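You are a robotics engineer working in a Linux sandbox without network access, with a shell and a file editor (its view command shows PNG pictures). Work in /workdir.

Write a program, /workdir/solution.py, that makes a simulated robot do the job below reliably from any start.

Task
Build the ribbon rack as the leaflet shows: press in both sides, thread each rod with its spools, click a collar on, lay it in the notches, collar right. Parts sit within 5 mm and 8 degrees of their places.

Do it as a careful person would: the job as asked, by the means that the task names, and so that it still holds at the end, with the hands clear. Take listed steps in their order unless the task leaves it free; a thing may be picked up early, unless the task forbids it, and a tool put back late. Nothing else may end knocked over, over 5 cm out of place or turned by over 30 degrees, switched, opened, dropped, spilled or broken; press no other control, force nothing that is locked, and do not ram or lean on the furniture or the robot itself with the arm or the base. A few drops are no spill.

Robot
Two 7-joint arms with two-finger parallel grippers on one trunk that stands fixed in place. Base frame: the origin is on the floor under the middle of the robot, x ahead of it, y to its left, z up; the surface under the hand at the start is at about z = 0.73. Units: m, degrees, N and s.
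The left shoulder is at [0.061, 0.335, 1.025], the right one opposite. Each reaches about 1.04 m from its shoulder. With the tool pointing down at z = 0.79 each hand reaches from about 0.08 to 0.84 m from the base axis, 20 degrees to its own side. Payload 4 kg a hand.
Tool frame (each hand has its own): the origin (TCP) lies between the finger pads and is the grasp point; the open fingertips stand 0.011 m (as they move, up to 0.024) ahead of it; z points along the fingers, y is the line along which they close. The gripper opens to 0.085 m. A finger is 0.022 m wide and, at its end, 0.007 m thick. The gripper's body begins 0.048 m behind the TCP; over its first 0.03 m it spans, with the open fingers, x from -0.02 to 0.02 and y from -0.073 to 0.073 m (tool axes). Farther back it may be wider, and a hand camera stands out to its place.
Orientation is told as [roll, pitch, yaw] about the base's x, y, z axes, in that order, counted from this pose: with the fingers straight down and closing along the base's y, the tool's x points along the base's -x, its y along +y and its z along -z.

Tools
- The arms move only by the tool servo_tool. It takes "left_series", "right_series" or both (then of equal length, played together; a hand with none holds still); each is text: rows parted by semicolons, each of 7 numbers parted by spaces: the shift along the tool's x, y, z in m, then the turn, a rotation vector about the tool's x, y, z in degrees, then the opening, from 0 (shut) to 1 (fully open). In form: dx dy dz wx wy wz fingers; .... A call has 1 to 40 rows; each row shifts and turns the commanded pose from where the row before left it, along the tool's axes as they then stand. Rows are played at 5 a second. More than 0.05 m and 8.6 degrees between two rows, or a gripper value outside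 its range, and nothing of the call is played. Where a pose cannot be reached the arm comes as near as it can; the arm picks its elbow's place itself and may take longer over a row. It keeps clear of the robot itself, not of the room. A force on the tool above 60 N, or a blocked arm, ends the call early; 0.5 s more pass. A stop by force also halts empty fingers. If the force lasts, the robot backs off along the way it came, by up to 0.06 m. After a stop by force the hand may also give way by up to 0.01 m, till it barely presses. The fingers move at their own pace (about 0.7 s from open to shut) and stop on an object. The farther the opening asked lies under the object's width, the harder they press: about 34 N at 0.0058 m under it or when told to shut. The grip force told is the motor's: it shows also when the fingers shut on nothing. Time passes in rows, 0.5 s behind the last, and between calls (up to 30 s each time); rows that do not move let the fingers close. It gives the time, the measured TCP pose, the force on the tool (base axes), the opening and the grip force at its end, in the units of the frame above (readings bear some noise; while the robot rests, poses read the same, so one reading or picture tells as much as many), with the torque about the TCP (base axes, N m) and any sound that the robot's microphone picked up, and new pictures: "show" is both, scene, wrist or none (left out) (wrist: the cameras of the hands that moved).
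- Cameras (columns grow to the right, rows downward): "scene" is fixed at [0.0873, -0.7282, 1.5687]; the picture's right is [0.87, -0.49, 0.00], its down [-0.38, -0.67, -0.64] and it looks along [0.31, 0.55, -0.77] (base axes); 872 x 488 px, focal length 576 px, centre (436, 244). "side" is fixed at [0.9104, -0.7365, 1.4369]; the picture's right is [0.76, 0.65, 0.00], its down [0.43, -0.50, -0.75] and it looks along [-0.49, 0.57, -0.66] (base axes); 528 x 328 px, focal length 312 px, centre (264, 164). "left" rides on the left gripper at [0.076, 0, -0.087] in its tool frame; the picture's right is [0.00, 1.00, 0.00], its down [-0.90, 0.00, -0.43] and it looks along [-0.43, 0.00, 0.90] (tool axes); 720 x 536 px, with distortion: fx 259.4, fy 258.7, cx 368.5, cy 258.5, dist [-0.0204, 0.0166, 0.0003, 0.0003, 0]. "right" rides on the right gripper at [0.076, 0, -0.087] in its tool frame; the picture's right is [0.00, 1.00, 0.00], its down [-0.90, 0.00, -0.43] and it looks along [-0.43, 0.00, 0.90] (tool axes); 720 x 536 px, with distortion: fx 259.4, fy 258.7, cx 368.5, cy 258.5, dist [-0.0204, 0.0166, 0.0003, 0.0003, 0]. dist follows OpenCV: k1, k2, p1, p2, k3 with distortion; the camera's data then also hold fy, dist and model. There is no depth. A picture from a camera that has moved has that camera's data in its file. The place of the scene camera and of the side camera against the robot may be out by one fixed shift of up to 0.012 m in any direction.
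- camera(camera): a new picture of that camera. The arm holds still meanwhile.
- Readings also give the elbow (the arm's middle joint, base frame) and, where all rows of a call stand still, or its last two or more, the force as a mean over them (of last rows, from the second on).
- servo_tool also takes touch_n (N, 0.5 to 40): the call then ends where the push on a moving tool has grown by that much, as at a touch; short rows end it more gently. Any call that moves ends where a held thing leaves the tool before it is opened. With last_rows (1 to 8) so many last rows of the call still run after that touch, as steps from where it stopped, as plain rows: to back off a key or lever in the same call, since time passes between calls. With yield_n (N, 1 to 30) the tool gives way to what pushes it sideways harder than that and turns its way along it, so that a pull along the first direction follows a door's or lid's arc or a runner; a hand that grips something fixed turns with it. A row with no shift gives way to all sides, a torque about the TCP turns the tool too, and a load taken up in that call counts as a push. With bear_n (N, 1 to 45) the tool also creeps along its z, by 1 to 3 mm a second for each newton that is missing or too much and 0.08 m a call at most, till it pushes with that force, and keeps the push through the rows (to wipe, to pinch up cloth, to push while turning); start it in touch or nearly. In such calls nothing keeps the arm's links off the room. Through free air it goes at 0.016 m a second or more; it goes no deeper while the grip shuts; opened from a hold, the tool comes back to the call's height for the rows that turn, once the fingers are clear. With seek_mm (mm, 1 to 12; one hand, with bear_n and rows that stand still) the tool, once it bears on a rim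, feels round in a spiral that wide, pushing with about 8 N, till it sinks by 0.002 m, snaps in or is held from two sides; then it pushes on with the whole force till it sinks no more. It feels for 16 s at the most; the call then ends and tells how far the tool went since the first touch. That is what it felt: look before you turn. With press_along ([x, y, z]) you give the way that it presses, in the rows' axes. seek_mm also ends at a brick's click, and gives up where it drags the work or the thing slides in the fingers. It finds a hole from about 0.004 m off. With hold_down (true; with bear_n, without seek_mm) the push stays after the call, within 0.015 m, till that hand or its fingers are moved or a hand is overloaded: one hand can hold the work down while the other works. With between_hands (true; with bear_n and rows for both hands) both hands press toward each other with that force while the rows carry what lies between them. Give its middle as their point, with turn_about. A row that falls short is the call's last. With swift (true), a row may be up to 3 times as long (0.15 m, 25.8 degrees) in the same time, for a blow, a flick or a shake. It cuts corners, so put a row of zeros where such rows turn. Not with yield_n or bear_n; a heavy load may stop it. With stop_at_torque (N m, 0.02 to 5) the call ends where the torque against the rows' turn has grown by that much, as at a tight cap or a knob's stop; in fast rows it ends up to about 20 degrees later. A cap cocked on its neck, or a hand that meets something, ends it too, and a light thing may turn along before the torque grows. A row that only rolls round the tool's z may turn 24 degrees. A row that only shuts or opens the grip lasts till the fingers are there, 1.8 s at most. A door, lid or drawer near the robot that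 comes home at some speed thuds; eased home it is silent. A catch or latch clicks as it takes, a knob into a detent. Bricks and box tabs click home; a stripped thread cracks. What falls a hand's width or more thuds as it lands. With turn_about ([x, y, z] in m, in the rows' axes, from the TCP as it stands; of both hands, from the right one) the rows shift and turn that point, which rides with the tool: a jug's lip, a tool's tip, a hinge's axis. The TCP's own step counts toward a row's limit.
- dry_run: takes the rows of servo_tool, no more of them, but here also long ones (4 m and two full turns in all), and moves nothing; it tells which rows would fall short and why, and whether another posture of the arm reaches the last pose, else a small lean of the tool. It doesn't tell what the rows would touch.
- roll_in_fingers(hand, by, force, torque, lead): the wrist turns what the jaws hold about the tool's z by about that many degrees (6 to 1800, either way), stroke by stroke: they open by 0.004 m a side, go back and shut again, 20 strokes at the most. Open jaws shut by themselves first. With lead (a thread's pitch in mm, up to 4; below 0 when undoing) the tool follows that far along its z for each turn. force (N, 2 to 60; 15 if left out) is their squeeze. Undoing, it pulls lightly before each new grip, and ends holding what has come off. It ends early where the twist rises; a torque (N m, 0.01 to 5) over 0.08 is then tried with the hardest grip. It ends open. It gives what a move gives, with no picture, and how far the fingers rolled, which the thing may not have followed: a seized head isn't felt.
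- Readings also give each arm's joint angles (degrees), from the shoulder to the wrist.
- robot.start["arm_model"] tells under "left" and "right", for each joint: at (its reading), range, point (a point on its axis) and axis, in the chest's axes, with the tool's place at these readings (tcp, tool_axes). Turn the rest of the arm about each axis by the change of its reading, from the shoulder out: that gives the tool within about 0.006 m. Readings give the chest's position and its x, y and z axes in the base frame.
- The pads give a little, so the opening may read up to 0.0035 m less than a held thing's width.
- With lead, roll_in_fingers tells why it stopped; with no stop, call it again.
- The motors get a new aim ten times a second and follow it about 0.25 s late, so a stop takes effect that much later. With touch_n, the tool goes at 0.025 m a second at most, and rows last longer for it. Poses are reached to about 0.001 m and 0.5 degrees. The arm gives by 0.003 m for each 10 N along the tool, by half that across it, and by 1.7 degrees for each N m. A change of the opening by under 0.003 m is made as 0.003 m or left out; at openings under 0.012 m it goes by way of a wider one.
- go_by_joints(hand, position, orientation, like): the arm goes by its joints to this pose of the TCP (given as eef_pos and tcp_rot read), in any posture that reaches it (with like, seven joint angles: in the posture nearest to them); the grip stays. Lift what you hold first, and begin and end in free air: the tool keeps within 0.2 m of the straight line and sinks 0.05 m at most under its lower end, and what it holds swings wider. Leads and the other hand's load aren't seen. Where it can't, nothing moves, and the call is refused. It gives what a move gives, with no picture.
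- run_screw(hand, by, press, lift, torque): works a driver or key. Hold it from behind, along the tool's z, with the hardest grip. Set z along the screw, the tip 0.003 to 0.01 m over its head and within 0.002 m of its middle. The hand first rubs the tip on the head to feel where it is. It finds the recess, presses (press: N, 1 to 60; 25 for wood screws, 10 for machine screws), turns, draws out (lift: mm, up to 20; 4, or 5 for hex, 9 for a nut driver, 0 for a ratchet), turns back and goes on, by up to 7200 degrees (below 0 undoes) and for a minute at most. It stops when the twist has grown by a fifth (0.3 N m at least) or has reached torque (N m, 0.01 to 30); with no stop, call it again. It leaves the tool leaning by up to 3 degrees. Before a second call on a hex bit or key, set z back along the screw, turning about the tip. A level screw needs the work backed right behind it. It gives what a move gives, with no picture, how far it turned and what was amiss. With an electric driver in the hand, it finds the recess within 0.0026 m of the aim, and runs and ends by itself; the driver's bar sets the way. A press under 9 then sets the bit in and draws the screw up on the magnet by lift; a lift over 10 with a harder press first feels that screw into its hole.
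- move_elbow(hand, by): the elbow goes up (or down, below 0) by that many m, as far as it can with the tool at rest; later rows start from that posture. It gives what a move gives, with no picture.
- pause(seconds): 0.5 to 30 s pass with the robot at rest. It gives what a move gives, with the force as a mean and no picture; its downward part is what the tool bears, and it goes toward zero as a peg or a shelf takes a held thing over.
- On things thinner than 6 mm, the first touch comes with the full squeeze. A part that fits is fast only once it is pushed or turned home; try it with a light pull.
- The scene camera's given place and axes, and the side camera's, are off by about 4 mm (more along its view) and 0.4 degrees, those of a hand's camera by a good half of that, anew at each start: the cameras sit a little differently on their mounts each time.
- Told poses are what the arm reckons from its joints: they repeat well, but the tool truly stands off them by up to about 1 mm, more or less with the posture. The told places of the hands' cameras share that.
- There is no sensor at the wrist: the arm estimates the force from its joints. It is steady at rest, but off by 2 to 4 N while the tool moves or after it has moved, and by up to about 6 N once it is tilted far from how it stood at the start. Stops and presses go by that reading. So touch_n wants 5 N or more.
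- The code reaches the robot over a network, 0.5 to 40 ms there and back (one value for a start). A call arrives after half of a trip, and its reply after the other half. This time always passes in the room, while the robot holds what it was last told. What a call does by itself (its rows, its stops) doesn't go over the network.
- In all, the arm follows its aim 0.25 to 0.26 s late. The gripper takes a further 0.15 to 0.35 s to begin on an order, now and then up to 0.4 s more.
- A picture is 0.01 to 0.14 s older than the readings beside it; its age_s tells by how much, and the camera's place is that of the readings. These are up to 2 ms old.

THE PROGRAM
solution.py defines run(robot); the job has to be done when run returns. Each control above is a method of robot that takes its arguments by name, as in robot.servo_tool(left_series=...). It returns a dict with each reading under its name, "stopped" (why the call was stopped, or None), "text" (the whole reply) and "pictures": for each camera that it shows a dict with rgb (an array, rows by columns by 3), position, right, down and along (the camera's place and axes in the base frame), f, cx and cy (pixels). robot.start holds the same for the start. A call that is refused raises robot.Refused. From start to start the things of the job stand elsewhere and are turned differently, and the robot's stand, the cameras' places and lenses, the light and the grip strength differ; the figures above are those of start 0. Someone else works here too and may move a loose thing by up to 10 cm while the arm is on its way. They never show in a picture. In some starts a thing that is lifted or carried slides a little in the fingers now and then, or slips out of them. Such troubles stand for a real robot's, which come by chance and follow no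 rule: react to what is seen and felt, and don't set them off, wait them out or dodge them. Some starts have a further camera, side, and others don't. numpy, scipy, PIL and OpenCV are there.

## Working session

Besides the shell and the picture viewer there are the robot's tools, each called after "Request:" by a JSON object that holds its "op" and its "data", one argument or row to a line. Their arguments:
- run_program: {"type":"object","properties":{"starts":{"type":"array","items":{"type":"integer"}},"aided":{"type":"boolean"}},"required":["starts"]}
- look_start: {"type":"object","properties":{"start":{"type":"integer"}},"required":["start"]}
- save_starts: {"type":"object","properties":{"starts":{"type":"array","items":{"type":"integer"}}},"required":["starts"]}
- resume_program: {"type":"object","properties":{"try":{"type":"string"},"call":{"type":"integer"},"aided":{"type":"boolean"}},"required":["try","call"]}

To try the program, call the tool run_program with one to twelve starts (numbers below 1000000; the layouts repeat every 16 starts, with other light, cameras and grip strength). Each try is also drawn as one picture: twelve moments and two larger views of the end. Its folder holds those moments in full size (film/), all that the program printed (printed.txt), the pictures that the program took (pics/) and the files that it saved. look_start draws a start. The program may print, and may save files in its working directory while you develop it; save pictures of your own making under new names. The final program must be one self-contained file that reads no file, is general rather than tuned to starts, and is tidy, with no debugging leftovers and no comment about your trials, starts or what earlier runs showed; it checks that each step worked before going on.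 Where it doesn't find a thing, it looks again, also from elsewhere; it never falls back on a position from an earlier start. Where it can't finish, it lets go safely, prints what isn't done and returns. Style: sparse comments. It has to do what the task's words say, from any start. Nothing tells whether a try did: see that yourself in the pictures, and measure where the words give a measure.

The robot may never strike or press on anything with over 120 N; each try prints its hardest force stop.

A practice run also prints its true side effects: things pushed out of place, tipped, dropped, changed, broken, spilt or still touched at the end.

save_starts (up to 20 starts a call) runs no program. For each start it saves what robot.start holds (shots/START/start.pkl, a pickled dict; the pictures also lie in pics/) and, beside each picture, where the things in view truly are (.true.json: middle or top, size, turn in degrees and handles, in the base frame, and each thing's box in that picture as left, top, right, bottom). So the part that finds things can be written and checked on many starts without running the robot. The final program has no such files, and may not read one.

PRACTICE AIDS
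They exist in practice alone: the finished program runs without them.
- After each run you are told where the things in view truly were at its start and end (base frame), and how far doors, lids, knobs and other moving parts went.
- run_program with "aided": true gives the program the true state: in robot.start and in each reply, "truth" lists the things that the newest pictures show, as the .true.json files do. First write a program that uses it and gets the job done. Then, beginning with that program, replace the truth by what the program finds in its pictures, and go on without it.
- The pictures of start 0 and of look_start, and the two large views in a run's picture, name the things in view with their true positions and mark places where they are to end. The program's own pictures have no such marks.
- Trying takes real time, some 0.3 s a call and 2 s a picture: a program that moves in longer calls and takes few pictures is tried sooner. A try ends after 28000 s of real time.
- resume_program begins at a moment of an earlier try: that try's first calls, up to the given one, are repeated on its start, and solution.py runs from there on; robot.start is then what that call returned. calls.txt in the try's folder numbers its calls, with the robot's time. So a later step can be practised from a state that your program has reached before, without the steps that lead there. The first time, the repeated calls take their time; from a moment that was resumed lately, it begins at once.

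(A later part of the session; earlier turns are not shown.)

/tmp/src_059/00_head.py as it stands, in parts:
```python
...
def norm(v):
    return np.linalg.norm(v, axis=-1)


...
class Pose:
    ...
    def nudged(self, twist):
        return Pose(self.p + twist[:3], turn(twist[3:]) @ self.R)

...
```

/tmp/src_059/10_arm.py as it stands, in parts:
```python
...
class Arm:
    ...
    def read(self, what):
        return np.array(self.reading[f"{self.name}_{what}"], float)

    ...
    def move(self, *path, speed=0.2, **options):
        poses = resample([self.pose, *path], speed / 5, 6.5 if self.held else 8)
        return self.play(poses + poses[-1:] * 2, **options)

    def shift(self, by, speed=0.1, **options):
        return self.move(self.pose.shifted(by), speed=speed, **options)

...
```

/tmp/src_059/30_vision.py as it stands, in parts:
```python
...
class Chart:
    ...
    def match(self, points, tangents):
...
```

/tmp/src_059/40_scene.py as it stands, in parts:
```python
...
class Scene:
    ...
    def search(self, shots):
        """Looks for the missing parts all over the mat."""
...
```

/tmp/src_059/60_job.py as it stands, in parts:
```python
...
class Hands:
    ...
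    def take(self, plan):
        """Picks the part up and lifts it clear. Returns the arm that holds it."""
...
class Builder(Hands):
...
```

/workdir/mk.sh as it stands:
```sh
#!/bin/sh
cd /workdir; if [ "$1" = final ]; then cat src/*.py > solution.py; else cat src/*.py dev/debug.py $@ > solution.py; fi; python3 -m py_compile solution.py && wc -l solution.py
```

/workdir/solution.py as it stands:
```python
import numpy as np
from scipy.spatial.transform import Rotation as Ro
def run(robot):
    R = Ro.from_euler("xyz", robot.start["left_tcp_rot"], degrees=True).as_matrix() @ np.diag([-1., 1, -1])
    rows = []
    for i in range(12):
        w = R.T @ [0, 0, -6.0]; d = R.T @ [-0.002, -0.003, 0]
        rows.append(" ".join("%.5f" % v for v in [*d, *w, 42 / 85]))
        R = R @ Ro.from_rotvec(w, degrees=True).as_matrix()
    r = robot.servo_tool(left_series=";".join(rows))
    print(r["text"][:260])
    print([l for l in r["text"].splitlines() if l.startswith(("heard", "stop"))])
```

Request:
{"op": "resume_program", "data": {
  "try": "059_start161",
  "call": 455
}}

```text
start 161: the program ran to its end; ended at 853 s after 1 calls; force stops 0; side effects: rr spool02 is still touched; rr spool22 is still touched; picture: runs/061_start161/film.png
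truly, at the start (base frame, m): spool rod middle [0.401, 0.08, 0.811], turned -26.0 degrees; red ribbon spool middle [0.439, -0.31, 0.75], turned 85.0 degrees; gold ribbon spool middle [0.464, 0.305, 0.75], turned -90.0 degrees; green ribbon spool middle [0.442, -0.483, 0.75], turned -22.0 degrees; white ribbon spool middle [0.536, 0.231, 0.75], turned 11.0 degrees; spool rod middle [0.469, 0.085, 0.815], turned -90.0 degrees; blue ribbon spool middle [0.369, 0.22, 0.75], turned -90.0 degrees; white ribbon spool middle [0.299, -0.452, 0.75], turned 173.0 degrees; pink ribbon spool middle [0.391, 0.296, 0.75], turned -177.0 degrees; red ribbon spool middle [0.658, 0.272, 0.75], turned -37.0 degrees; spool rod middle [0.637, 0.095, 0.796], turned -93.0 degrees; green ribbon spool middle [0.464, 0.22, 0.75], turned -90.0 degrees; pink ribbon spool middle [0.344, -0.336, 0.75], turned -168.0 degrees; gold ribbon spool middle [0.572, -0.453, 0.75], turned 44.0 degrees; blue ribbon spool middle [0.6, -0.341, 0.75], turned -125.0 degrees; stepped rack side middle [0.479, -0.175, 0.787], turned -90.0 degrees
truly, at the end (base frame, m): spool rod middle [0.541, -0.05, 0.829], turned 180.0 degrees; red ribbon spool middle [0.417, -0.009, 0.873], turned 90.0 degrees; gold ribbon spool middle [0.541, -0.059, 0.828], turned 180.0 degrees; green ribbon spool middle [0.439, -0.047, 0.885], turned 60.0 degrees; white ribbon spool middle [0.48, -0.037, 0.812], turned 0.0 degrees; spool rod middle [0.48, -0.05, 0.813], turned 0.0 degrees; blue ribbon spool middle [0.541, -0.081, 0.828], turned 0.0 degrees; white ribbon spool middle [0.449, -0.066, 0.889], turned -150.0 degrees; pink ribbon spool middle [0.541, -0.037, 0.828], turned 0.0 degrees; red ribbon spool middle [0.48,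 -0.082, 0.812], turned 0.0 degrees; spool rod middle [0.434, -0.039, 0.882], turned -159.0 degrees; green ribbon spool middle [0.541, -0.014, 0.828], turned 0.0 degrees; pink ribbon spool middle [0.479, -0.059, 0.812], turned -180.0 degrees; gold ribbon spool middle [0.428, -0.029, 0.88], turned 95.0 degrees; blue ribbon spool middle [0.48, -0.015, 0.812], turned 0.0 degrees; stepped rack side middle [0.479, 0.012, 0.795], turned -90.0 degrees
time_s: 852.5
left_eef_pos: [0.4304, -0.0426, 0.8975]
left_tcp_rot: [16.6, 5.5, -54.3]
left_contact_force: [0.4, -1.3, -2.1]
left_ft_torque: [0.24, 0.18, 0.27]
left_finger_gap: 0.0497
left_finger_force: 30.8
left_joint angles: [23.0, 62.7, -75.4, 77.1, 69.1, 9
[]
```

```bash
cd /workdir && cat > dev/endure.py <<'EOF'

def endure(robot, arm, home, calls, seed):
    rng, t0, w0 = np.random.default_rng(seed), arm.reading["time_s"], time.time()
    for i in range(calls):
        goal = home.nudged(np.r_[rng.uniform(-1, 1, 3) * 0.025, np.radians(rng.uniform(-1, 1, 3) * [12, 12, 25])])
        stopped = arm.move(goal, speed=0.1)
        if stopped or "pop" in arm.heard or arm.gap < arm.width - 0.005:
            print("EVENT", [l for l in arm.reading["text"].splitlines() if l.startswith(("heard", "stop"))], arm.gap)
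            break
    print("calls", i + 1, "sim s %.0f" % (arm.reading["time_s"] - t0), "wall %.0f" % (time.time() - w0), "gap", arm.gap)
EOF
cat > dev/endure161.py <<'EOF'

def run(robot):
    b = Builder(robot); arm = b.arms["left"]
    arm.held, arm.width, arm.opening = Rod(), 0.05, 0.042
    arm.shift(0.08 * UP)
    endure(robot, arm, arm.pose, 2000, 1)
EOF
python3 dev/inject.py 145 '[]' dev/endure.py dev/endure161.py
```

```text
2420 solution.py
```

Request:
{"op": "resume_program", "data": {
  "try": "059_start161",
  "call": 455
}}

```text
start 161: the program ran to its end; ended at 858 s after 6 calls; force stops 0; side effects: rr spool00 on the floor; rr spool02 on the floor; rr spool11 on the floor; rr rod2 on the floor; picture: runs/062_start161/film.png
truly, at the start (base frame, m): spool rod middle [0.401, 0.08, 0.811], turned -26.0 degrees; red ribbon spool middle [0.439, -0.31, 0.75], turned 85.0 degrees; gold ribbon spool middle [0.464, 0.305, 0.75], turned -90.0 degrees; green ribbon spool middle [0.442, -0.483, 0.75], turned -22.0 degrees; white ribbon spool middle [0.536, 0.231, 0.75], turned 11.0 degrees; spool rod middle [0.469, 0.085, 0.815], turned -90.0 degrees; blue ribbon spool middle [0.369, 0.22, 0.75], turned -90.0 degrees; white ribbon spool middle [0.299, -0.452, 0.75], turned 173.0 degrees; pink ribbon spool middle [0.391, 0.296, 0.75], turned -177.0 degrees; red ribbon spool middle [0.658, 0.272, 0.75], turned -37.0 degrees; spool rod middle [0.637, 0.095, 0.796], turned -93.0 degrees; green ribbon spool middle [0.464, 0.22, 0.75], turned -90.0 degrees; pink ribbon spool middle [0.344, -0.336, 0.75], turned -168.0 degrees; gold ribbon spool middle [0.572, -0.453, 0.75], turned 44.0 degrees; blue ribbon spool middle [0.6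, -0.341, 0.75], turned -125.0 degrees; stepped rack side middle [0.479, -0.175, 0.787], turned -90.0 degrees
truly, at the end (base frame, m): spool rod middle [0.549, -0.065, 0.829], turned 178.0 degrees; red ribbon spool middle [0.171, 1.349, 0.087], turned 63.0 degrees; gold ribbon spool middle [0.548, -0.075, 0.828], turned 178.0 degrees; green ribbon spool middle [0.854, 2.158, 0.011], turned -75.0 degrees; white ribbon spool middle [0.487, -0.049, 0.812], turned -2.0 degrees; spool rod middle [0.487, -0.061, 0.813], turned -2.0 degrees; blue ribbon spool middle [0.547, -0.096, 0.828], turned -2.0 degrees; white ribbon spool middle [0.207, 1.872, 0.03], turned 111.0 degrees; pink ribbon spool middle [0.549, -0.053, 0.828], turned -2.0 degrees; red ribbon spool middle [0.486, -0.093, 0.812], turned -2.0 degrees; spool rod middle [0.313, 0.141, 0.751], turned -1.0 degrees; green ribbon spool middle [0.55, -0.031, 0.828], turned -2.0 degrees; pink ribbon spool middle [0.486, -0.07, 0.812], turned 178.0 degrees; gold ribbon spool middle [0.716, 0.43, 0.741], turned 67.0 degrees; blue ribbon spool middle [0.488, -0.027, 0.812], turned -2.0 degrees; stepped rack side middle [0.489, 0.001, 0.795], turned -92.0 degrees
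EVENT ['heard: pop, thud, thud, thud, thud', 'stopped in row 1 (left hand): the held thing left the tool; the commanded pose is now the measured one'] 0.0428
calls 4 sim s 6 wall 15 gap 0.0428
```

```bash
cd /workdir && cat > /tmp/slides.py <<'EOF'
import glob,re,collections, numpy as np
N=collections.Counter()
for f in sorted(glob.glob('runs/*/log.txt')):
    if int(f.split('/')[1][:3])<15: continue
    L=open(f).read().splitlines(); take=None; step=None; first=True
    for l in L:
        if re.match(r'\s*[\d.]+ [A-Z_]{3,}', l) and 'TROUBLE' not in l: step=l.split()[1]
        if ' TAKE ' in l: take=l; first=True
        m=re.search(r'measure (.*) hold \[(.*?)\] \[(.*?)\]',l)
        if m and take and first:
            first=False
            kind='loaded' if step=='LAY' else take.split('TAKE')[1].split('[')[0].split()[-1]
            d=np.array(m[2].split(),float); w=np.array(m[3].split(),float); N[kind]+=1
            if np.linalg.norm(d)>2.5 or abs(w[1])>5:
                N[kind,'moved']+=1
                if kind in('loaded','spool','side'): print(f.split('/')[1],kind,m[1],d,w)
print(N)
EOF
python3 /tmp/slides.py | cut -c1-200 | awk '{print}' | sort -k2,2 -s | head -150
```

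```text
Counter({'spool': 636, 'loaded': 165, 'collar': 159, 'side': 157, 'rod': 146, ('collar', 'moved'): 60, ('spool', 'moved'): 14, ('loaded', 'moved'): 9, ('rod', 'moved'): 7, ('side', 'moved'): 7})
015_start42 loaded az200 tilt71 cam+0.1 [ 3.5 -0.1 -2.5] [-0.   4.2  0.1]
027_start9 loaded az5 tilt17 cam-0.3 [ 0.4 -0.4  3. ] [ 0.1 -1.2  0.3]
029_start80 loaded az221 tilt50 cam+0.4 [1.9 0.8 0.3] [  0.1 -16.9  -0.1]
029_start81 loaded az206 tilt51 cam+0.2 [ 1.5 -0.3 -2.1] [ 0.1  0.2 -0.1]
029_start87 loaded az202 tilt62 cam+0.2 [ 2.1 -0.3 -2. ] [ 0.1  2.3 -0.2]
029_start95 loaded az202 tilt61 cam+0.2 [ 2.5 -1.4 -1.8] [ 0.   4.1 -0.1]
030_start80 loaded az224 tilt45 cam-0.4 [-0.9  1.   2.2] [-0.1 -0.1 -0.2]
036_start102 loaded az217 tilt54 cam-0.3 [-1.   0.9  2.3] [-0.   0.1 -0. ]
036_start108 loaded az216 tilt59 cam-0.3 [-1.7  0.9  2.5] [-0.  -0.2 -0. ]
022_start7 side az25 tilt0 cam-0.0 [ 0.8  0.4 -2.5] [ 0.3 -0.9  0.1]
024_start4 side az147 tilt1 cam+0.0 [-2.5  0.3 13.7] [ 0.  -3.   0.1]
025_start3 side az269 tilt60 cam-0.9 [ 2.9 -0.2  1. ] [ 0.4 -0.6 -0.8]
028_start4 side az93 tilt0 cam+0.0 [12.1  0.  -0.4] [-0.  -0.4 -0. ]
036_start102 side az181 tilt8 cam+0.2 [-1.8 -0.5 26.7] [-0.  -1.1 -0. ]
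049_start182 side az184 tilt8 cam+0.1 [ 0.1 -1.1 24.9] [-0.1 -1.  -0.5]
049_start182 side az3 tilt0 cam-0.0 [-0.4 -0.1  4.5] [ 0.1  3.1 -0.1]
015_start34 spool az89 tilt37 cam+0.6 [-2.8  0.3  4.4] [0.  0.8 0. ]
015_start38 spool az159 tilt38 cam+0.6 [-4.   0.1  4.9] [0.  1.3 0. ]
016_start45 spool az290 tilt37 cam+0.6 [-1.3  0.2 -1.9] [ -0.  -14.1  -0. ]
017_start63 spool az110 tilt29 cam+0.5 [-3.1 -0.2  6.1] [ 0.  -0.8  0. ]
017_start63 spool az109 tilt37 cam+0.6 [-2.4 -0.2 -0.1] [ -0.  -12.6  -0. ]
021_start50 spool az269 tilt30 cam+0.5 [-4.1 -0.1  5.9] [ 0.  -0.5  0. ]
021_start78 spool az230 tilt38 cam+0.6 [-2.7 -0.   3.6] [0.1 0.3 0. ]
029_start81 spool az180 tilt37 cam+0.6 [-3.6 -0.2  5.1] [0.  0.9 0. ]
029_start81 spool az99 tilt38 cam+0.6 [-2.7 -0.   3.9] [0.  1.2 0. ]
029_start87 spool az240 tilt38 cam+0.6 [-6.8  0.1  8.1] [-0.   3.5 -0. ]
029_start90 spool az180 tilt37 cam+0.6 [-2.   0.   2.8] [0.  0.4 0. ]
036_start102 spool az269 tilt38 cam+0.6 [-2.   0.   2.9] [ 0. -0.  0.]
036_start102 spool az241 tilt37 cam+0.6 [-3.3  0.1  5.8] [-0. -1. -0.]
040_start128 spool az289 tilt38 cam+0.6 [-1.1 -0.1  4.5] [ 0.1 -0.7  0.1]
```

```bash
cd /workdir && ls && wc -l src/*.py && cat mk.sh && ls runs 2>/dev/null | tail -20; diff -r src /tmp/src_059 && echo same
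```

```text
__pycache__
dev
lib0.py
mk.sh
mont.py
pics
runs
shots
solution.py
src
start0
v
   240 src/00_head.py
   169 src/10_arm.py
   320 src/20_parts.py
   359 src/30_vision.py
   351 src/40_scene.py
   250 src/50_plan.py
   567 src/60_job.py
  2256 total
#!/bin/sh
cd /workdir; if [ "$1" = final ]; then cat src/*.py > solution.py; else cat src/*.py dev/debug.py $@ > solution.py; fi; python3 -m py_compile solution.py && wc -l solution.py
051_start154
052_start154
053_start150
055_start145
056_start145
057_start145
058_start150
059_start155
059_start156
059_start157
059_start158
059_start159
059_start160
059_start161
059_start162
059_start163
059_start164
060_start161
061_start161
062_start161
same
```

```bash
cd /workdir && cat src/00_head.py src/10_arm.py src/20_parts.py
```

```text
"""Builds the ribbon rack: two sides pressed into the base, three threaded rods in their notches."""
import collections
import contextlib
import copy
import functools
import itertools

import cv2
import numpy as np
from scipy import ndimage
from scipy.spatial.transform import Rotation

MM = 0.001
AHEAD, LEFT, UP = np.eye(3)
TOOL_DOWN = np.diag([-1.0, 1.0, -1.0])
CAMERA_ON_TOOL = np.array([0.076, 0.0, -0.087])
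FULL_GAP = 0.085


class Trouble(Exception):
    """A step did not work out; it may be tried again."""


class OutOfReach(Trouble):
    """The arm did not get to the pose."""


# ---------------------------------------------------------------- geometry

def vec(*values):
    return np.array(values, float)


def mm(*values):
    return MM * np.array(values, float)


def norm(v):
    return np.linalg.norm(v, axis=-1)


def unit(v):
    return v / np.maximum(norm(v), 1e-12)[..., None]


def grid(*axes):
    return np.stack(np.meshgrid(*axes, indexing="ij"), -1)


def in_batches(function, size, *sequences):
    """The function's results, worked out for so many items at a time to spare memory."""
    starts = range(0, len(sequences[0]), size)
    return np.concatenate([function(*(items[i:i + size] for items in sequences)) for i in starts])


def turn(rotvec):
    return cv2.Rodrigues(np.asarray(rotvec, float))[0]


def turn_of(R):
    return Rotation.from_matrix(R).as_rotvec()


def about(axis, degrees):
    return turn(axis * np.radians(degrees))


def angle(a, b):
    return np.degrees(np.arccos(np.clip(np.sum(unit(a) * unit(b), -1), -1, 1)))


def swing(a, b):
    """The least turn that takes direction a to direction b."""
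    axis = np.cross(unit(a), unit(b))
    if norm(axis) < 1e-9:
        axis = np.cross(a, [0.3, 0.5, 0.8])
    return about(unit(axis), angle(a, b))


def leaning(azimuth, tilt, camera_on_top=True):
    """Tool axes with the hand `tilt` degrees off the vertical, toward `azimuth` from its fingers."""
    flip = TOOL_DOWN if camera_on_top else np.diag([1.0, -1.0, -1.0])
    return about(UP, azimuth) @ about(LEFT, tilt) @ flip


class Pose:
    def __init__(self, p, R=None):
        self.p = np.array(p, float)
        self.R = np.eye(3) if R is None else np.array(R, float)

    def __matmul__(self, other):
        if isinstance(other, Pose):
            return Pose(self.p + self.R @ other.p, self.R @ other.R)
        return np.asarray(other, float) @ self.R.T + self.p

    @property
    def inv(self):
        return Pose(-self.R.T @ self.p, self.R.T)

    @property
    def axis(self):
        return self.R[:, 2]

    def local(self, points):
        return (np.asarray(points, float) - self.p) @ self.R

    def shifted(self, by):
        return Pose(self.p + by, self.R)

    def advanced(self, by):
        return self.shifted(by * self.axis)

    def nudged(self, twist):
        return Pose(self.p + twist[:3], turn(twist[3:]) @ self.R)

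    def twist_to(self, other):
        return np.r_[other.p - self.p, turn_of(other.R @ self.R.T)]


HERE = Pose(np.zeros(3))


def spun(axis, degrees):
    return Pose(np.zeros(3), about(axis, degrees))


class Solid:
    """A box, or a cylinder along its own z."""

    def __init__(self, pose, half, is_round=False):
        self.pose, self.half, self.is_round = pose, np.array(half, float), is_round

    def at(self, pose):
        return Solid(pose @ self.pose, self.half, self.is_round)

    def distance(self, points):
        q = self.pose.local(points)
        if self.is_round:
            out = np.stack([np.hypot(q[..., 0], q[..., 1]), np.abs(q[..., 2])], -1) - self.half[1:]
        else:
            out = np.abs(q) - self.half
        return norm(np.maximum(out, 0)) + np.minimum(out.max(-1), 0)

    def hides(self, eye, points, grown):
        half = self.half + grown
        start = self.pose.local(eye)
        ray = self.pose.local(points) - start + 1e-12
        near, far = (-half - start) / ray, (half - start) / ray
        enter, leave = np.minimum(near, far), np.maximum(near, far)
        if self.is_round:
            a, b = np.sum(ray[:, :2] ** 2, 1), ray[:, :2] @ start[:2]
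            root = np.sqrt(np.maximum(b * b - a * (start[:2] @ start[:2] - half[0] ** 2), 0))
            enter[:, :2], leave[:, :2] = ((-b - root) / a)[:, None], ((-b + root) / a)[:, None]
        return np.maximum(enter.max(1), 0) < np.minimum(leave.min(1), 1)

    def beads(self):
        """Balls (x, y, z, radius) that fill the solid, with bare points on its corners."""
        r = self.half.min()
        steps = [np.linspace(r - h, h - r, 1 + int(np.ceil(1.4 * (h - r) / r))) for h in self.half]
        centres = np.array(list(itertools.product(*steps)))
        corners = np.array(list(itertools.product((-1, 1), repeat=3))) * self.half
        if self.is_round:
            spokes = circle(1, 0, 12)[0]
            if self.half[0] > r:
                centres = spokes * (self.half[0] - r)
            corners = np.vstack([spokes * self.half[0] + end * self.half[2] * UP for end in (-1, 1)])
        return np.c_[self.pose @ np.vstack([centres, corners]), [r] * len(centres) + [0] * len(corners)]


def box(x, y, z):
    """From the spans along x, y and z in mm."""
    spans = np.sort(mm(x, y, z))
    return Solid(Pose(spans.mean(1)), np.ptp(spans, axis=1) / 2)


def drum(radius, low, high):
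    return Solid(Pose(mm(0, 0, (low + high) / 2)), mm(radius, radius, (high - low) / 2), True)


def circle(radius, height, count):
    """Points on a circle round z, and its tangents there."""
    a = np.arange(count) * 2 * np.pi / count
    spokes = np.c_[np.cos(a), np.sin(a), 0 * a]
    return radius * spokes + height * UP, np.cross(UP, spokes)


def line(a, b, spacing):
    count = max(1, int(norm(b - a) / spacing))
    share = (np.arange(count) + 1) / (count + 1)
    return a + share[:, None] * (b - a), np.tile(unit(b - a), (count, 1))


def clearance(tools, beads, solids, enough=0.03):
    """For each tool pose, the least distance from the beads that ride with it to the solids."""
    size = 1 + 60000 // len(beads)
    if len(tools) > size:
        return in_batches(lambda some: clearance(some, beads, solids, enough), size, tools)
    R, p = np.array([t.R for t in tools]), np.array([t.p for t in tools])
    points = (beads[:, :3] @ R.transpose(0, 2, 1) + p[:, None]).reshape(-1, 3)
    radii = np.tile(beads[:, 3], len(tools))
    low, high = (points - radii[:, None] - enough).T.copy(), (points + radii[:, None] + enough).T.copy()
    least = np.full(len(points), enough)
    for solid in solids:
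        extent = np.abs(solid.pose.R) @ solid.half
        near = np.flatnonzero(low[2] < solid.pose.p[2] + extent[2])
        for i in (1, 0):
            near = near[(low[i, near] < solid.pose.p[i] + extent[i]) & (high[i, near] > solid.pose.p[i] - extent[i])]
        if len(near):
            least[near] = np.minimum(least[near], solid.distance(points[near]) - radii[near])
    return least.reshape(len(tools), -1).min(1)


# ---------------------------------------------------------------- the hand's shape

def fingertip(gap):
    """How far the fingertips stand ahead of the TCP."""
    return np.interp(gap, mm(0, 20, 40, 55, 70, 85), mm(24, 23.7, 22, 19.7, 16.2, 11))


@functools.lru_cache(None)
def hand_solids(gap_mm):
    """Fingers, palm, camera and wrist in the tool frame."""
    def link(a, b, width, thickness):
        a, b = mm(0, *a), mm(0, *b)
        return Solid(Pose((a + b) / 2, swing(UP, b - a)), mm(width, thickness, norm(b - a) / MM + 8) / 2)

    h, t = gap_mm / 2, fingertip(gap_mm * MM) / MM
    elbow = (58 + 8 * gap_mm / 85, -65 - 25 * gap_mm / 85)
    finger = [box((-11, 11), (h, h + 7), (t - 37, t - 3)), box((-7, 7), (h, h + 7), (t - 7, t)),
              box((-9, 9), (h + 3, h + 14), (t - 42, t - 6)), link((h + 9, t - 30), (h + 26, t - 50), 24, 13),
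              link((h + 26, t - 50), elbow, 28, 14), link((13, -78), (h + 7.5, t - 44), 40, 12)]
    body = [box((-20, 20), (-26, 26), (-90, -49)), box((-20, 20), (-62, 62), (-108, -68)), drum(38, -150, -88),
            drum(48, -350, -135), box((62, 96), (-20, 20), (-117, -84)), box((30, 80), (-20, 20), (-140, -100)),
            box((-56, -30), (-20, 20), (-120, -82)), box((30, 80), (-47, 47), (-165, -138))]
    return finger + [part.at(spun(UP, 180)) for part in finger] + body


@functools.lru_cache(None)
def hand_beads(gap_mm):
    return np.vstack([solid.beads() for solid in hand_solids(gap_mm)])


# ---------------------------------------------------------------- one arm

def turns(angles):
    """Turns about z, y and z in a row, for an array of such triples."""
    return Rotation.from_euler("ZYZ", angles, degrees=True).as_matrix()


def resample(path, step, degrees):
    """Poses along the path, at most so far apart, easing in and out."""
    twists = [a.twist_to(b) for a, b in zip(path, path[1:])]
    ends = np.cumsum([0] + [max(norm(t[:3]) / step, np.degrees(norm(t[3:])) / degrees, 1e-6) for t in twists])
    pace = np.ones(int(np.ceil(ends[-1] + 0.99)) if ends[-1] > 0.5 else 1)
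    pace[[0, -1]] = 0.5
    poses = []
    for s in np.cumsum(pace) / pace.sum() * ends[-1]:
        i = min(np.searchsorted(ends, s) - 1, len(twists) - 1)
        poses.append(path[i].nudged(twists[i] * (s - ends[i]) / (ends[i + 1] - ends[i])))
    return poses


def camera_pose(picture):
    axes = np.transpose([picture[key] for key in ("right", "down", "along")])
    return Pose(picture["position"], Rotation.from_matrix(axes).as_matrix())


class Arm:
    MOUNT_SPREAD = 3, 0.5

    def __init__(self, robot, name):
        self.robot, self.name, self.reading = robot, name, robot.start
        self.opening = min(self.gap, FULL_GAP)
        self.bias = np.zeros(6)
        self.lens = Pose(CAMERA_ON_TOOL, self.pose.R.T @ camera_pose(robot.start["pictures"][name]).R)
        self.mount = HERE
        self.held = self.hold = self.width = None
        self.heard, self.shunned = "", []
        model = robot.start["arm_model"][name]
        chest = Pose(robot.start["chest position"], np.transpose(robot.start["chest axes"]))
        points, axes = chest @ model["point"], np.array(model["axis"]) @ chest.R.T
        self.shoulder = points[1]
        links = np.diff([points[1], points[3], points[5], chest @ model["tcp"]], axis=0)
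        self.lengths = norm(links)
        self.signs = np.sign([axes[0] @ UP, 1, 1, 1, axes[4] @ links[1], 1, axes[6] @ links[2]])

    def read(self, what):
        return np.array(self.reading[f"{self.name}_{what}"], float)

    @property
    def pose(self):
        axes = Rotation.from_euler("xyz", self.read("tcp_rot"), degrees=True).as_matrix()
        return Pose(self.read("eef_pos"), axes @ TOOL_DOWN).nudged(self.bias)

    @property
    def gap(self):
        return float(self.read("finger_gap"))

    @property
    def force(self):
        return self.read("contact_force")

    @property
    def joints(self):
        return self.read("joint angles") * self.signs

    @property
    def is_contorted(self):
        """Whether the shoulder is bent the wrong way round, which leaves it little room to turn."""
        return self.joints[1] < -12

    def wrists(self, tools):
        """Where the wrist is at these poses, seen from the shoulder."""
        return np.array([tool.p - self.lengths[2] * tool.axis for tool in tools]) - self.shoulder

    def postures(self, tools):
        """Joint angles that reach these poses with the elbow up."""
        R, wrist = np.array([tool.R for tool in tools]), self.wrists(tools)
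        upper, fore, _ = self.lengths
        elbow = np.arccos(np.clip((norm(wrist) ** 2 - upper ** 2 - fore ** 2) / (2 * upper * fore), -1, 1))
        lift = np.arctan2(norm(wrist[:, :2]), wrist[:, 2])
        lift -= np.arctan2(fore * np.sin(elbow), upper + fore * np.cos(elbow))
        heading, lift, elbow = np.degrees([np.arctan2(wrist[:, 1], wrist[:, 0]), lift, elbow])
        M = turns(np.c_[heading, lift + elbow, 0 * lift]).transpose(0, 2, 1) @ R
        twist, roll = np.arctan2(M[:, 1, 2], M[:, 0, 2]), np.arctan2(-M[:, 2, 1], M[:, 2, 0])
        bend = np.arccos(np.clip(M[:, 2, 2], -1, 1))
        return np.c_[heading, lift, 0 * lift, elbow, np.degrees([twist, bend, roll]).T]

    def strain(self, tools):
        """0 for poses that come easily, above 1 for those out of reach or too near the other arm."""
        _, lift, _, elbow, twist, bend, roll = self.postures(tools).T
        apart = norm(self.wrists(tools)[:, :2] + self.shoulder[:2] * [0, 2])
        across = -np.sign(self.shoulder[1]) * np.array([tool.p[1] for tool in tools])
        return np.max([(30 - lift) / 22, (45 - elbow) / 27, (elbow - 120) / 22, (np.abs(twist) - 100) / 60,
                       (bend - 90) / 22, (25 - bend) / 30, (np.abs(roll) - 125) / 40, (0.34 - apart) / 0.12,
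                       (across - 0.25) / 0.22, 0 * lift], axis=0)

    def effort(self, start, tools):
        """The cost of turning the wrist from the start to each of these poses."""
        return 0.001 * np.abs(self.postures(tools) - self.postures([start]))[:, 4:].sum(1)

    def drawn_in(self, tool):
        """The pose, drawn toward the shoulder as far as it takes to keep the elbow bent."""
        wrist = self.wrists([tool])[0]
        limit = np.sqrt(max((0.99 * self.lengths[:2].sum()) ** 2 - wrist[2] ** 2, 0))
        return tool.shifted(min(limit - norm(wrist[:2]), 0) * unit(wrist * [1, 1, 0]))

    def sweep(self, goal, count):
        """The tool's poses if all joints turned evenly from here to the goal."""
        joints = self.joints
        for i in (1, 5):
            if joints[i] < 0:
                joints[i - 1:i + 2] = (joints[i - 1:i + 2] * [1, -1, 1] + [360, 180, 360]) % 360 - 180
        q = np.linspace(joints, self.postures([goal])[0], count)
        upper = turns(q[:, :3])
        fore = upper @ turns(q[:, 2:5] * [0, 1, 0])
        hand = fore @ turns(q[:, 4:] + [0, 0, 180])
        poses = list(map(Pose, self.shoulder + np.stack([upper, fore, hand], -1)[:, :, 2] @ self.lengths, hand))
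        errors = np.linspace(poses[0].twist_to(self.pose), poses[-1].twist_to(goal), count)
        return [pose.nudged(error) for pose, error in zip(poses, errors)]

    def rows(self, start, poses):
        rows = [[*a.local(b.p), *np.degrees(turn_of(a.R.T @ b.R)), self.opening / FULL_GAP]
                for a, b in zip([start] + poses, poses)]
        return {f"{self.name}_series": ";".join(" ".join(f"{value:.5f}" for value in row) for row in rows)}

    def note(self, reading):
        self.reading = reading
        self.heard += "".join(text for text in reading["text"].splitlines() if text.startswith("heard"))
        return reading["stopped"]

    def play(self, poses, **options):
        """Returns why the rows were stopped, if they were."""
        start = self.pose
        for i in range(0, len(poses), 40):
            stopped = self.note(self.robot.servo_tool(**self.rows(start, poses[i:i + 40]), **options))
            if stopped:
                return stopped
            start = poses[i:i + 40][-1]

    def reaches(self, path):
        poses = resample([self.pose] + path, 0.08, 20)
        reply = self.robot.dry_run(**self.rows(self.pose, poses[::-1][::1 + len(poses) // 40][::-1]))
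        return "would fall short" not in reply["text"]

    def move(self, *path, speed=0.2, **options):
        poses = resample([self.pose, *path], speed / 5, 6.5 if self.held else 8)
        return self.play(poses + poses[-1:] * 2, **options)

    def shift(self, by, speed=0.1, **options):
        return self.move(self.pose.shifted(by), speed=speed, **options)

    def swing_to(self, target):
        orientation = Rotation.from_matrix(target.R @ TOOL_DOWN).as_euler("xyz", degrees=True)
        like = self.postures([target])[0] * self.signs
        try:
            return self.note(self.robot.go_by_joints(hand=self.name, position=target.p.tolist(),
                                                     orientation=orientation.tolist(), like=like.tolist()))
        except self.robot.Refused as refusal:
            return str(refusal)

    def set_fingers(self, opening):
        self.opening = float(np.clip(opening, 0, FULL_GAP))
        self.play([self.pose] * 3)

    def beads(self, *gaps):
        """The hand as it is, and at these other gaps, with its load."""
        beads = [hand_beads(gap) for gap in {round(gap / MM) for gap in (self.gap, *gaps)}]
        return np.vstack(beads + [solid.at(self.hold).beads() for solid in (self.held.shape if self.held else [])])


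# ---------------------------------------------------------------- the kit's parts

def joined(pieces):
    return tuple(np.vstack(column) for column in zip(*pieces))


def loop(corners, spacing):
    corners = mm(*corners)
    return [line(a, b, spacing * MM) for a, b in zip(corners, np.roll(corners, -1, axis=0))]


def rectangle(x, y, z, spacing):
    return loop([(x[0], y[0], z), (x[1], y[0], z), (x[1], y[1], z), (x[0], y[1], z)], spacing)


def prism(profile, half):
    """The edges of a board with this profile in x and z, without those it stands on."""
    faces = [edge for y in (-half, half) for edge in loop([(x, y, z) for x, z in profile], 7)[:-1]]
    return faces + [line(mm(x, -half, z), mm(x, half, z), 3.3 * MM) for x, z in profile[1:-1]]


def hoop(radius, height, density=1):
    return circle(radius * MM, height * MM, int(density * (10 + 1.2 * radius)))


def flanks(eye, radius, low, high):
    """The two lines that bound a cylinder round z as seen from the eye."""
    share = radius * MM / max(norm(eye[:2]), 1e-6)
    if share > 0.7:
        return []
    toward = unit(eye * [1, 1, 0])
    feet = [radius * MM * (share * toward + side * np.sqrt(1 - share ** 2) * np.cross(UP, toward)) for side in (-1, 1)]
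    return [line(foot + low * MM * UP, foot + high * MM * UP, 3.5 * MM) for foot in feet]


def end_arc(eye, radius, height, outward):
    """The half of a rounded end's rim that stands against the background."""
    points, tangents = hoop(radius, height)
    keep = points[:, :2] @ eye[:2] * outward * (eye[2] - height * MM) < 0
    return points[keep], tangents[keep]


class Part:
    """Its pose is None while its place is not known; `sure` is the share of its outline that a picture must show.
    Probes are (point in mm, colour, weight): that colour shows there or, with a weight below 0, does not."""
    CENTRE = mm(0, 0, 0)
    sure = 0.45
    shape = []
    marks = []
    last_seen = None

    def __init__(self, pose=None):
        self.pose = pose

    def __str__(self):
        return type(self).__name__.lower()

    def lose(self):
        self.last_seen, self.pose = self.centre, None

    @property
    def solids(self):
        return [solid.at(self.pose) for solid in self.shape] if self.pose else []

    @property
    def beads(self):
        """Balls that fill it, in its own frame."""
        beads = np.vstack([solid.beads() for solid in self.shape])
        return beads[beads[:, 3] > 0]

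    @property
    def centre(self):
        return self.pose @ self.CENTRE

    def edges(self, eye):
        return self.marks

    def own_outline(self, eye):
        points, tangents = joined(self.edges(eye))
        seen = np.ones(len(points), bool)
        for solid in self.shape:
            seen &= ~solid.hides(eye, points, -0.25 * MM)
        return points[seen], tangents[seen]

    def outline(self, eye):
        """Points on the edges that the eye sees of this part, and the edges' directions."""
        points, tangents = self.own_outline(self.pose.local(eye))
        return self.pose @ points, tangents @ self.pose.R.T


class Side(Part):
    """Origin under its middle, level with the ends of the tabs; the high end is toward +x."""
    HIGH_STEP, PUSH_POINT = 61.5, mm(-19, 0, 81)
    STEPS = [(-62, -92, -31, 65), (0, -31, 31, 81), (62, 31, 92, 97)]
    shape = [box((-92, 92), (-5, 5), (10, 47))] + [box(x, (-5, 5), (0, 10)) for x in ((-75, -47), (25, 74.5))] + [
        box(x, (-5, 5), (46, z)) for notch, start, end, top in STEPS
        for x, z in (((start, notch - 6), top), ((notch + 6, end), top), ((start, end), top - 18))]
    profile = [(-92, 10)] + [corner for notch, start, end, top in STEPS for corner in (
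        (start, top), (notch - 8.4, top), (notch - 5.4, top - 5), (notch - 5.4, top - 18), (notch + 5.4, top - 18),
        (notch + 5.4, top - 5), (notch + 8.4, top), (end, top))] + [(92, 10)]
    marks = prism(profile, 5)
    CENTRE = mm(0, 0, 48.5)
    probes = [((notch + x, 0, z), "wood", weight) for notch, _, _, top in STEPS for x in (-23, 0, 23)
              for z, weight in ((16, 1), (38, 1), (top - 6 - 18 * (x == 0), 1), (top + 10, -1), (-10, -1))]
    probes += [((x, 0, z), "wood", -1) for x, z in ((-102, 20), (-102, 55), (102, 20), (102, 55), (102, 90))]

    @property
    def upright(self):
        return angle(self.pose.axis, UP) < 15

    @property
    def rests(self):
        """On its tabs or, if it has fallen over, on the face that is down."""
        if not self.pose or self.upright:
            return [(HERE, range(-21, 22, 3))]
        face = np.sign(self.pose.R[2, 1])
        return [(Pose(mm(0, 48.5 * face, 5), about(AHEAD, 90 * face)), range(0, 360, 30))]


class Base(Part):
    """Origin in the middle of its top; the red lip is toward -x. Sides pressed into it count as part of it."""
    HEIGHT = 18
    SEATS = {"left": Pose(mm(3.75, 61.5, -10)), "right": Pose(mm(3.75, -61.5, -10))}
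    BOARD = [box((-104, 104), (-80, 80), (-HEIGHT, 0)), box((-102, -92), (-50, 50), (0, 5))]
    marks = rectangle((-104, 104), (-80, 80), 0, 9)
    marks += [edge for x in ((-71.5, -43), (28.5, 79)) for y in (-61.5, 61.5)
              for edge in rectangle(x, (y - 5.45, y + 5.45), 0, 4)]
    rests = [(Pose(mm(0, 0, HEIGHT)), range(-24, 25, 3))]

    def __init__(self, pose=None):
        super().__init__(pose)
        self.filled = []

    @property
    def shape(self):
        return self.BOARD + [solid.at(self.SEATS[place]) for place in self.filled for solid in Side.shape]

    def edges(self, eye):
        return self.marks + [(self.SEATS[place] @ points, tangents)
                             for place in self.filled for points, tangents in Side.marks]

    def seat(self, place):
        return self.pose @ self.SEATS[place]

    def notches(self, row):
        """Where a rod lies, collar to the right; row 0 is at the back."""
        x, _, _, top = Side.STEPS[2 - row]
        stub = self.SEATS["left"].p * [1, 0, 1] + mm(x, Rod.LENGTH / 2 - 0.5, top - 13.5)
        return self.pose @ Pose(stub, about(AHEAD, 90))


class Block(Part):
    """Holds a rod upright. Origin in the middle of its top."""
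    HEIGHT, DEPTH = 22, 18
    shape = [box((-14, 14), (-14, 14), (-HEIGHT, 0))]
    marks = rectangle((-14, 14), (-14, 14), 0, 4) + [hoop(5, 0)]

    @property
    def seat(self):
        return self.pose @ Pose(mm(0, 0, -self.DEPTH))


class Rails(Block):
    """Two strips that hold a side upright."""
    HEIGHT = DEPTH = 9
    shape = [box((-69, 69), (-13, 13), (-HEIGHT, 0))]
    marks = [edge for y in (-9.4, 9.4) for edge in rectangle((-69, 69), (y - 3.7, y + 3.7), 0, 6)]


class Leaflet(Part):
    """Origin in the middle of its lower edge, x to the right, y up the page; the marks are its view from above."""
    ROWS, CELLS = (97, 66, 35), (108.7, 120.4, 132.1, 143.8)
    shape = [box((-216, 216), (0, 312), (-120, 0))]
    marks = rectangle((85, 166), (9, 125), 0, 4)
    marks += [edge for y in ROWS for edge in rectangle((103, 149.5), (y - 12, y + 12), 0, 4)]


class Ring(Part):
    """A spool or a collar: origin in the middle, z along the bore."""
    RADIUS = HUB = BORE = HEIGHT = 0

    @property
    def rests(self):
        """Flat, propped on an edge, and on its rim."""
        middle = mm(0, 0, self.HEIGHT / 2)
        return [(Pose(middle), [0]), (Pose(middle, about(LEFT, 20)), range(0, 360, 30)),
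                (Pose(mm(0, 0, self.RADIUS), about(LEFT, 90)), range(0, 180, 10))]

    @property
    def probes(self):
        """With the near face at +z and x toward the eye."""
        r, h, spokes = self.RADIUS, self.HEIGHT / 2, circle(1, 0, 8)[0]
        inside = [*(0.75 * r * spokes + h * UP), *(0.9 * r * spokes[[-1, 0, 1]] - 0.5 * h * UP)]
        outside = [(r + 5) * spoke - np.sign(spoke[0].round(1)) * (h + 2) * UP for spoke in spokes]
        hub = [(self.HUB + self.BORE) / 2 * spoke + h * UP for spoke in spokes if self.HUB > self.BORE]
        kinds = (inside, self.colour, 1), (outside, self.colour, -1), (hub, "wood", 0.7)
        return [(point, colour, weight) for points, colour, weight in kinds for point in points]

    def girth(self):
        """Points round the body, and the normals there."""
        spokes = circle(1, 0, 24)[0]
        return spokes * self.RADIUS * MM, spokes

    def skin(self):
        """Points where its colour shows, and the normals there."""
        points = circle((self.RADIUS + self.HUB) / 2 * MM, 0, 16)[0]
        faces = [(points + self.HEIGHT / 2 * MM * face, np.tile(face, (16, 1))) for face in (UP, -UP)]
        return joined(faces + [self.girth()])

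    def bore_rim(self, eye, height):
        """The stretch of the bore's rim at one end that the eye sees against the opening at the other."""
        points, tangents = hoop(self.BORE, height, 1.5)
        beyond = points - (eye - points) * 2 * height * MM / (eye[2] - height * MM + 1e-9)
        keep = norm(beyond[:, :2]) < (self.BORE + 0.05) * MM
        return points[keep], tangents[keep]


class Spool(Ring):
    RADIUS, HUB, BORE, HEIGHT = 25, 10.5, 6.15, 22
    shape = [drum(RADIUS, -11, 11)]

    def __init__(self, colour):
        super().__init__()
        self.colour = colour

    def __str__(self):
        return f"{self.colour} spool"

    def edges(self, eye):
        near = np.copysign(self.HEIGHT / 2, eye[2])
        return [hoop(radius, near) for radius in (self.RADIUS, self.HUB, self.BORE)] + [hoop(self.RADIUS, -near)]

    def own_outline(self, eye):
        return joined([super().own_outline(eye), self.bore_rim(eye, -np.copysign(self.HEIGHT / 2, eye[2]))])


class Collar(Ring):
    RADIUS, HUB, BORE, HEIGHT = 15, 4.6, 4.6, 12
    shape = [drum(RADIUS, -6, 6)]
    colour = "black"

    def own_outline(self, eye):
        """Black on black does not show: only its silhouette, and the bore where the eye sees through it."""
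        near, pieces = np.copysign(self.HEIGHT / 2, eye[2]), flanks(eye, self.RADIUS, -6, 6)
        for height in (near, -near):
            points, tangents = hoop(self.RADIUS, height, 2)
            keep = (np.sum(unit(eye - points) * unit(points * [1, 1, 0]), 1) > 0) == (height != near)
            pieces += [(points[keep], tangents[keep]), self.bore_rim(eye, height)]
        return joined(pieces)


class Rod(Part):
    """Origin at the end of the stub, z toward the tip."""
    LENGTH, FLANGE = 145, 26
    CENTRE = mm(0, 0, LENGTH / 2)
    SECTIONS = [(4.5, 0, 18), (17, 18, FLANGE), (5.5, FLANGE, 115), (4.5, 115, 141), (2.5, 141, LENGTH)]

    def __init__(self, pose=None):
        super().__init__(pose)
        self.row, self.rings, self.fastened = None, [], False

    @property
    def sure(self):
        return 0.42 if self.rings else 0.52

    @classmethod
    def radius_at(cls, height):
        return next(radius for radius, _, high in cls.SECTIONS if height < high + 2)

    def level(self, index):
        """Where along the rod the ring with this index begins."""
        return self.FLANGE + sum(ring.HEIGHT for ring in self.rings[:index])

    def ring_pose(self, index, ring):
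        return self.pose @ Pose(mm(0, 0, self.level(index) + ring.HEIGHT / 2))

    @property
    def rests(self):
        if self.fastened:
            return [(Pose(mm(-self.LENGTH / 2, 0, Spool.RADIUS), about(LEFT, 90)), range(0, 360, 6))]
        return [(Pose(mm(-self.LENGTH / 2, 0, 19), about(LEFT, 95.8)), range(0, 360, 30))]

    @property
    def sections(self):
        return self.SECTIONS + [(ring.RADIUS, self.level(i), self.level(i + 1)) for i, ring in enumerate(self.rings)]

    @property
    def shape(self):
        return [drum(*section) for section in self.sections]

    @property
    def probes(self):
        """With x toward the eye: the spools' colours, or wood with none beside it."""
        if self.rings:
            return [(about(UP, around) @ vec(ring.RADIUS, 0, self.level(i) + along), ring.colour, 1)
                    for i, ring in enumerate(self.rings[:4]) for around in (-42, 0, 42) for along in (5, 17)]
        marks = [(0, z, 1) for z in range(3, 145, 10)] + [(-13, 22, 1.5), (13, 22, 1.5), (0, 152, -2), (0, -7, -0.5)]
        marks += [(y, z, -0.8) for z in range(50, 145, 22) for y in (-9, 9)]
        return [((0, y, z), "wood", weight) for y, z, weight in marks]

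    @property
    def tip(self):
        return self.pose @ mm(0, 0, self.LENGTH)

    def edges(self, eye):
        rims = [hoop(radius, z) for radius, low, high in self.sections if radius > 6 for z in (low, high)]
        ends = [end_arc(eye, 3.9, 0, -1), end_arc(eye, 2.5, self.LENGTH, 1)]
        if angle(eye - mm(0, 0, self.LENGTH), UP) > 116:
            ends.append(end_arc(eye, 4.5, 141, 1))
        return rims + ends + sum((flanks(eye, *section) for section in self.sections if section[0] > 3), [])


class Pads(Part):
    """The edges of the fully open finger pads, in the tool frame."""
    marks = [line(mm(*a) * [1, side, 1], mm(*b) * [1, side, 1], 1.5 * MM) for side in (-1, 1) for a, b in (
        ((-10.5, 42.6, -25), (-10.5, 42.6, 5)), ((-6, 42.6, 10.2), (7, 42.6, 10.2)),
        ((11.5, 43.7, -26), (11.5, 43.7, 4)), ((11.5, 49.3, -26), (11.5, 49.3, 5)),
        ((11.5, 44, -27.6), (11.5, 49, -27.6)), ((11.5, 42.5, 7.1), (11.5, 48, 7.1)))]
```

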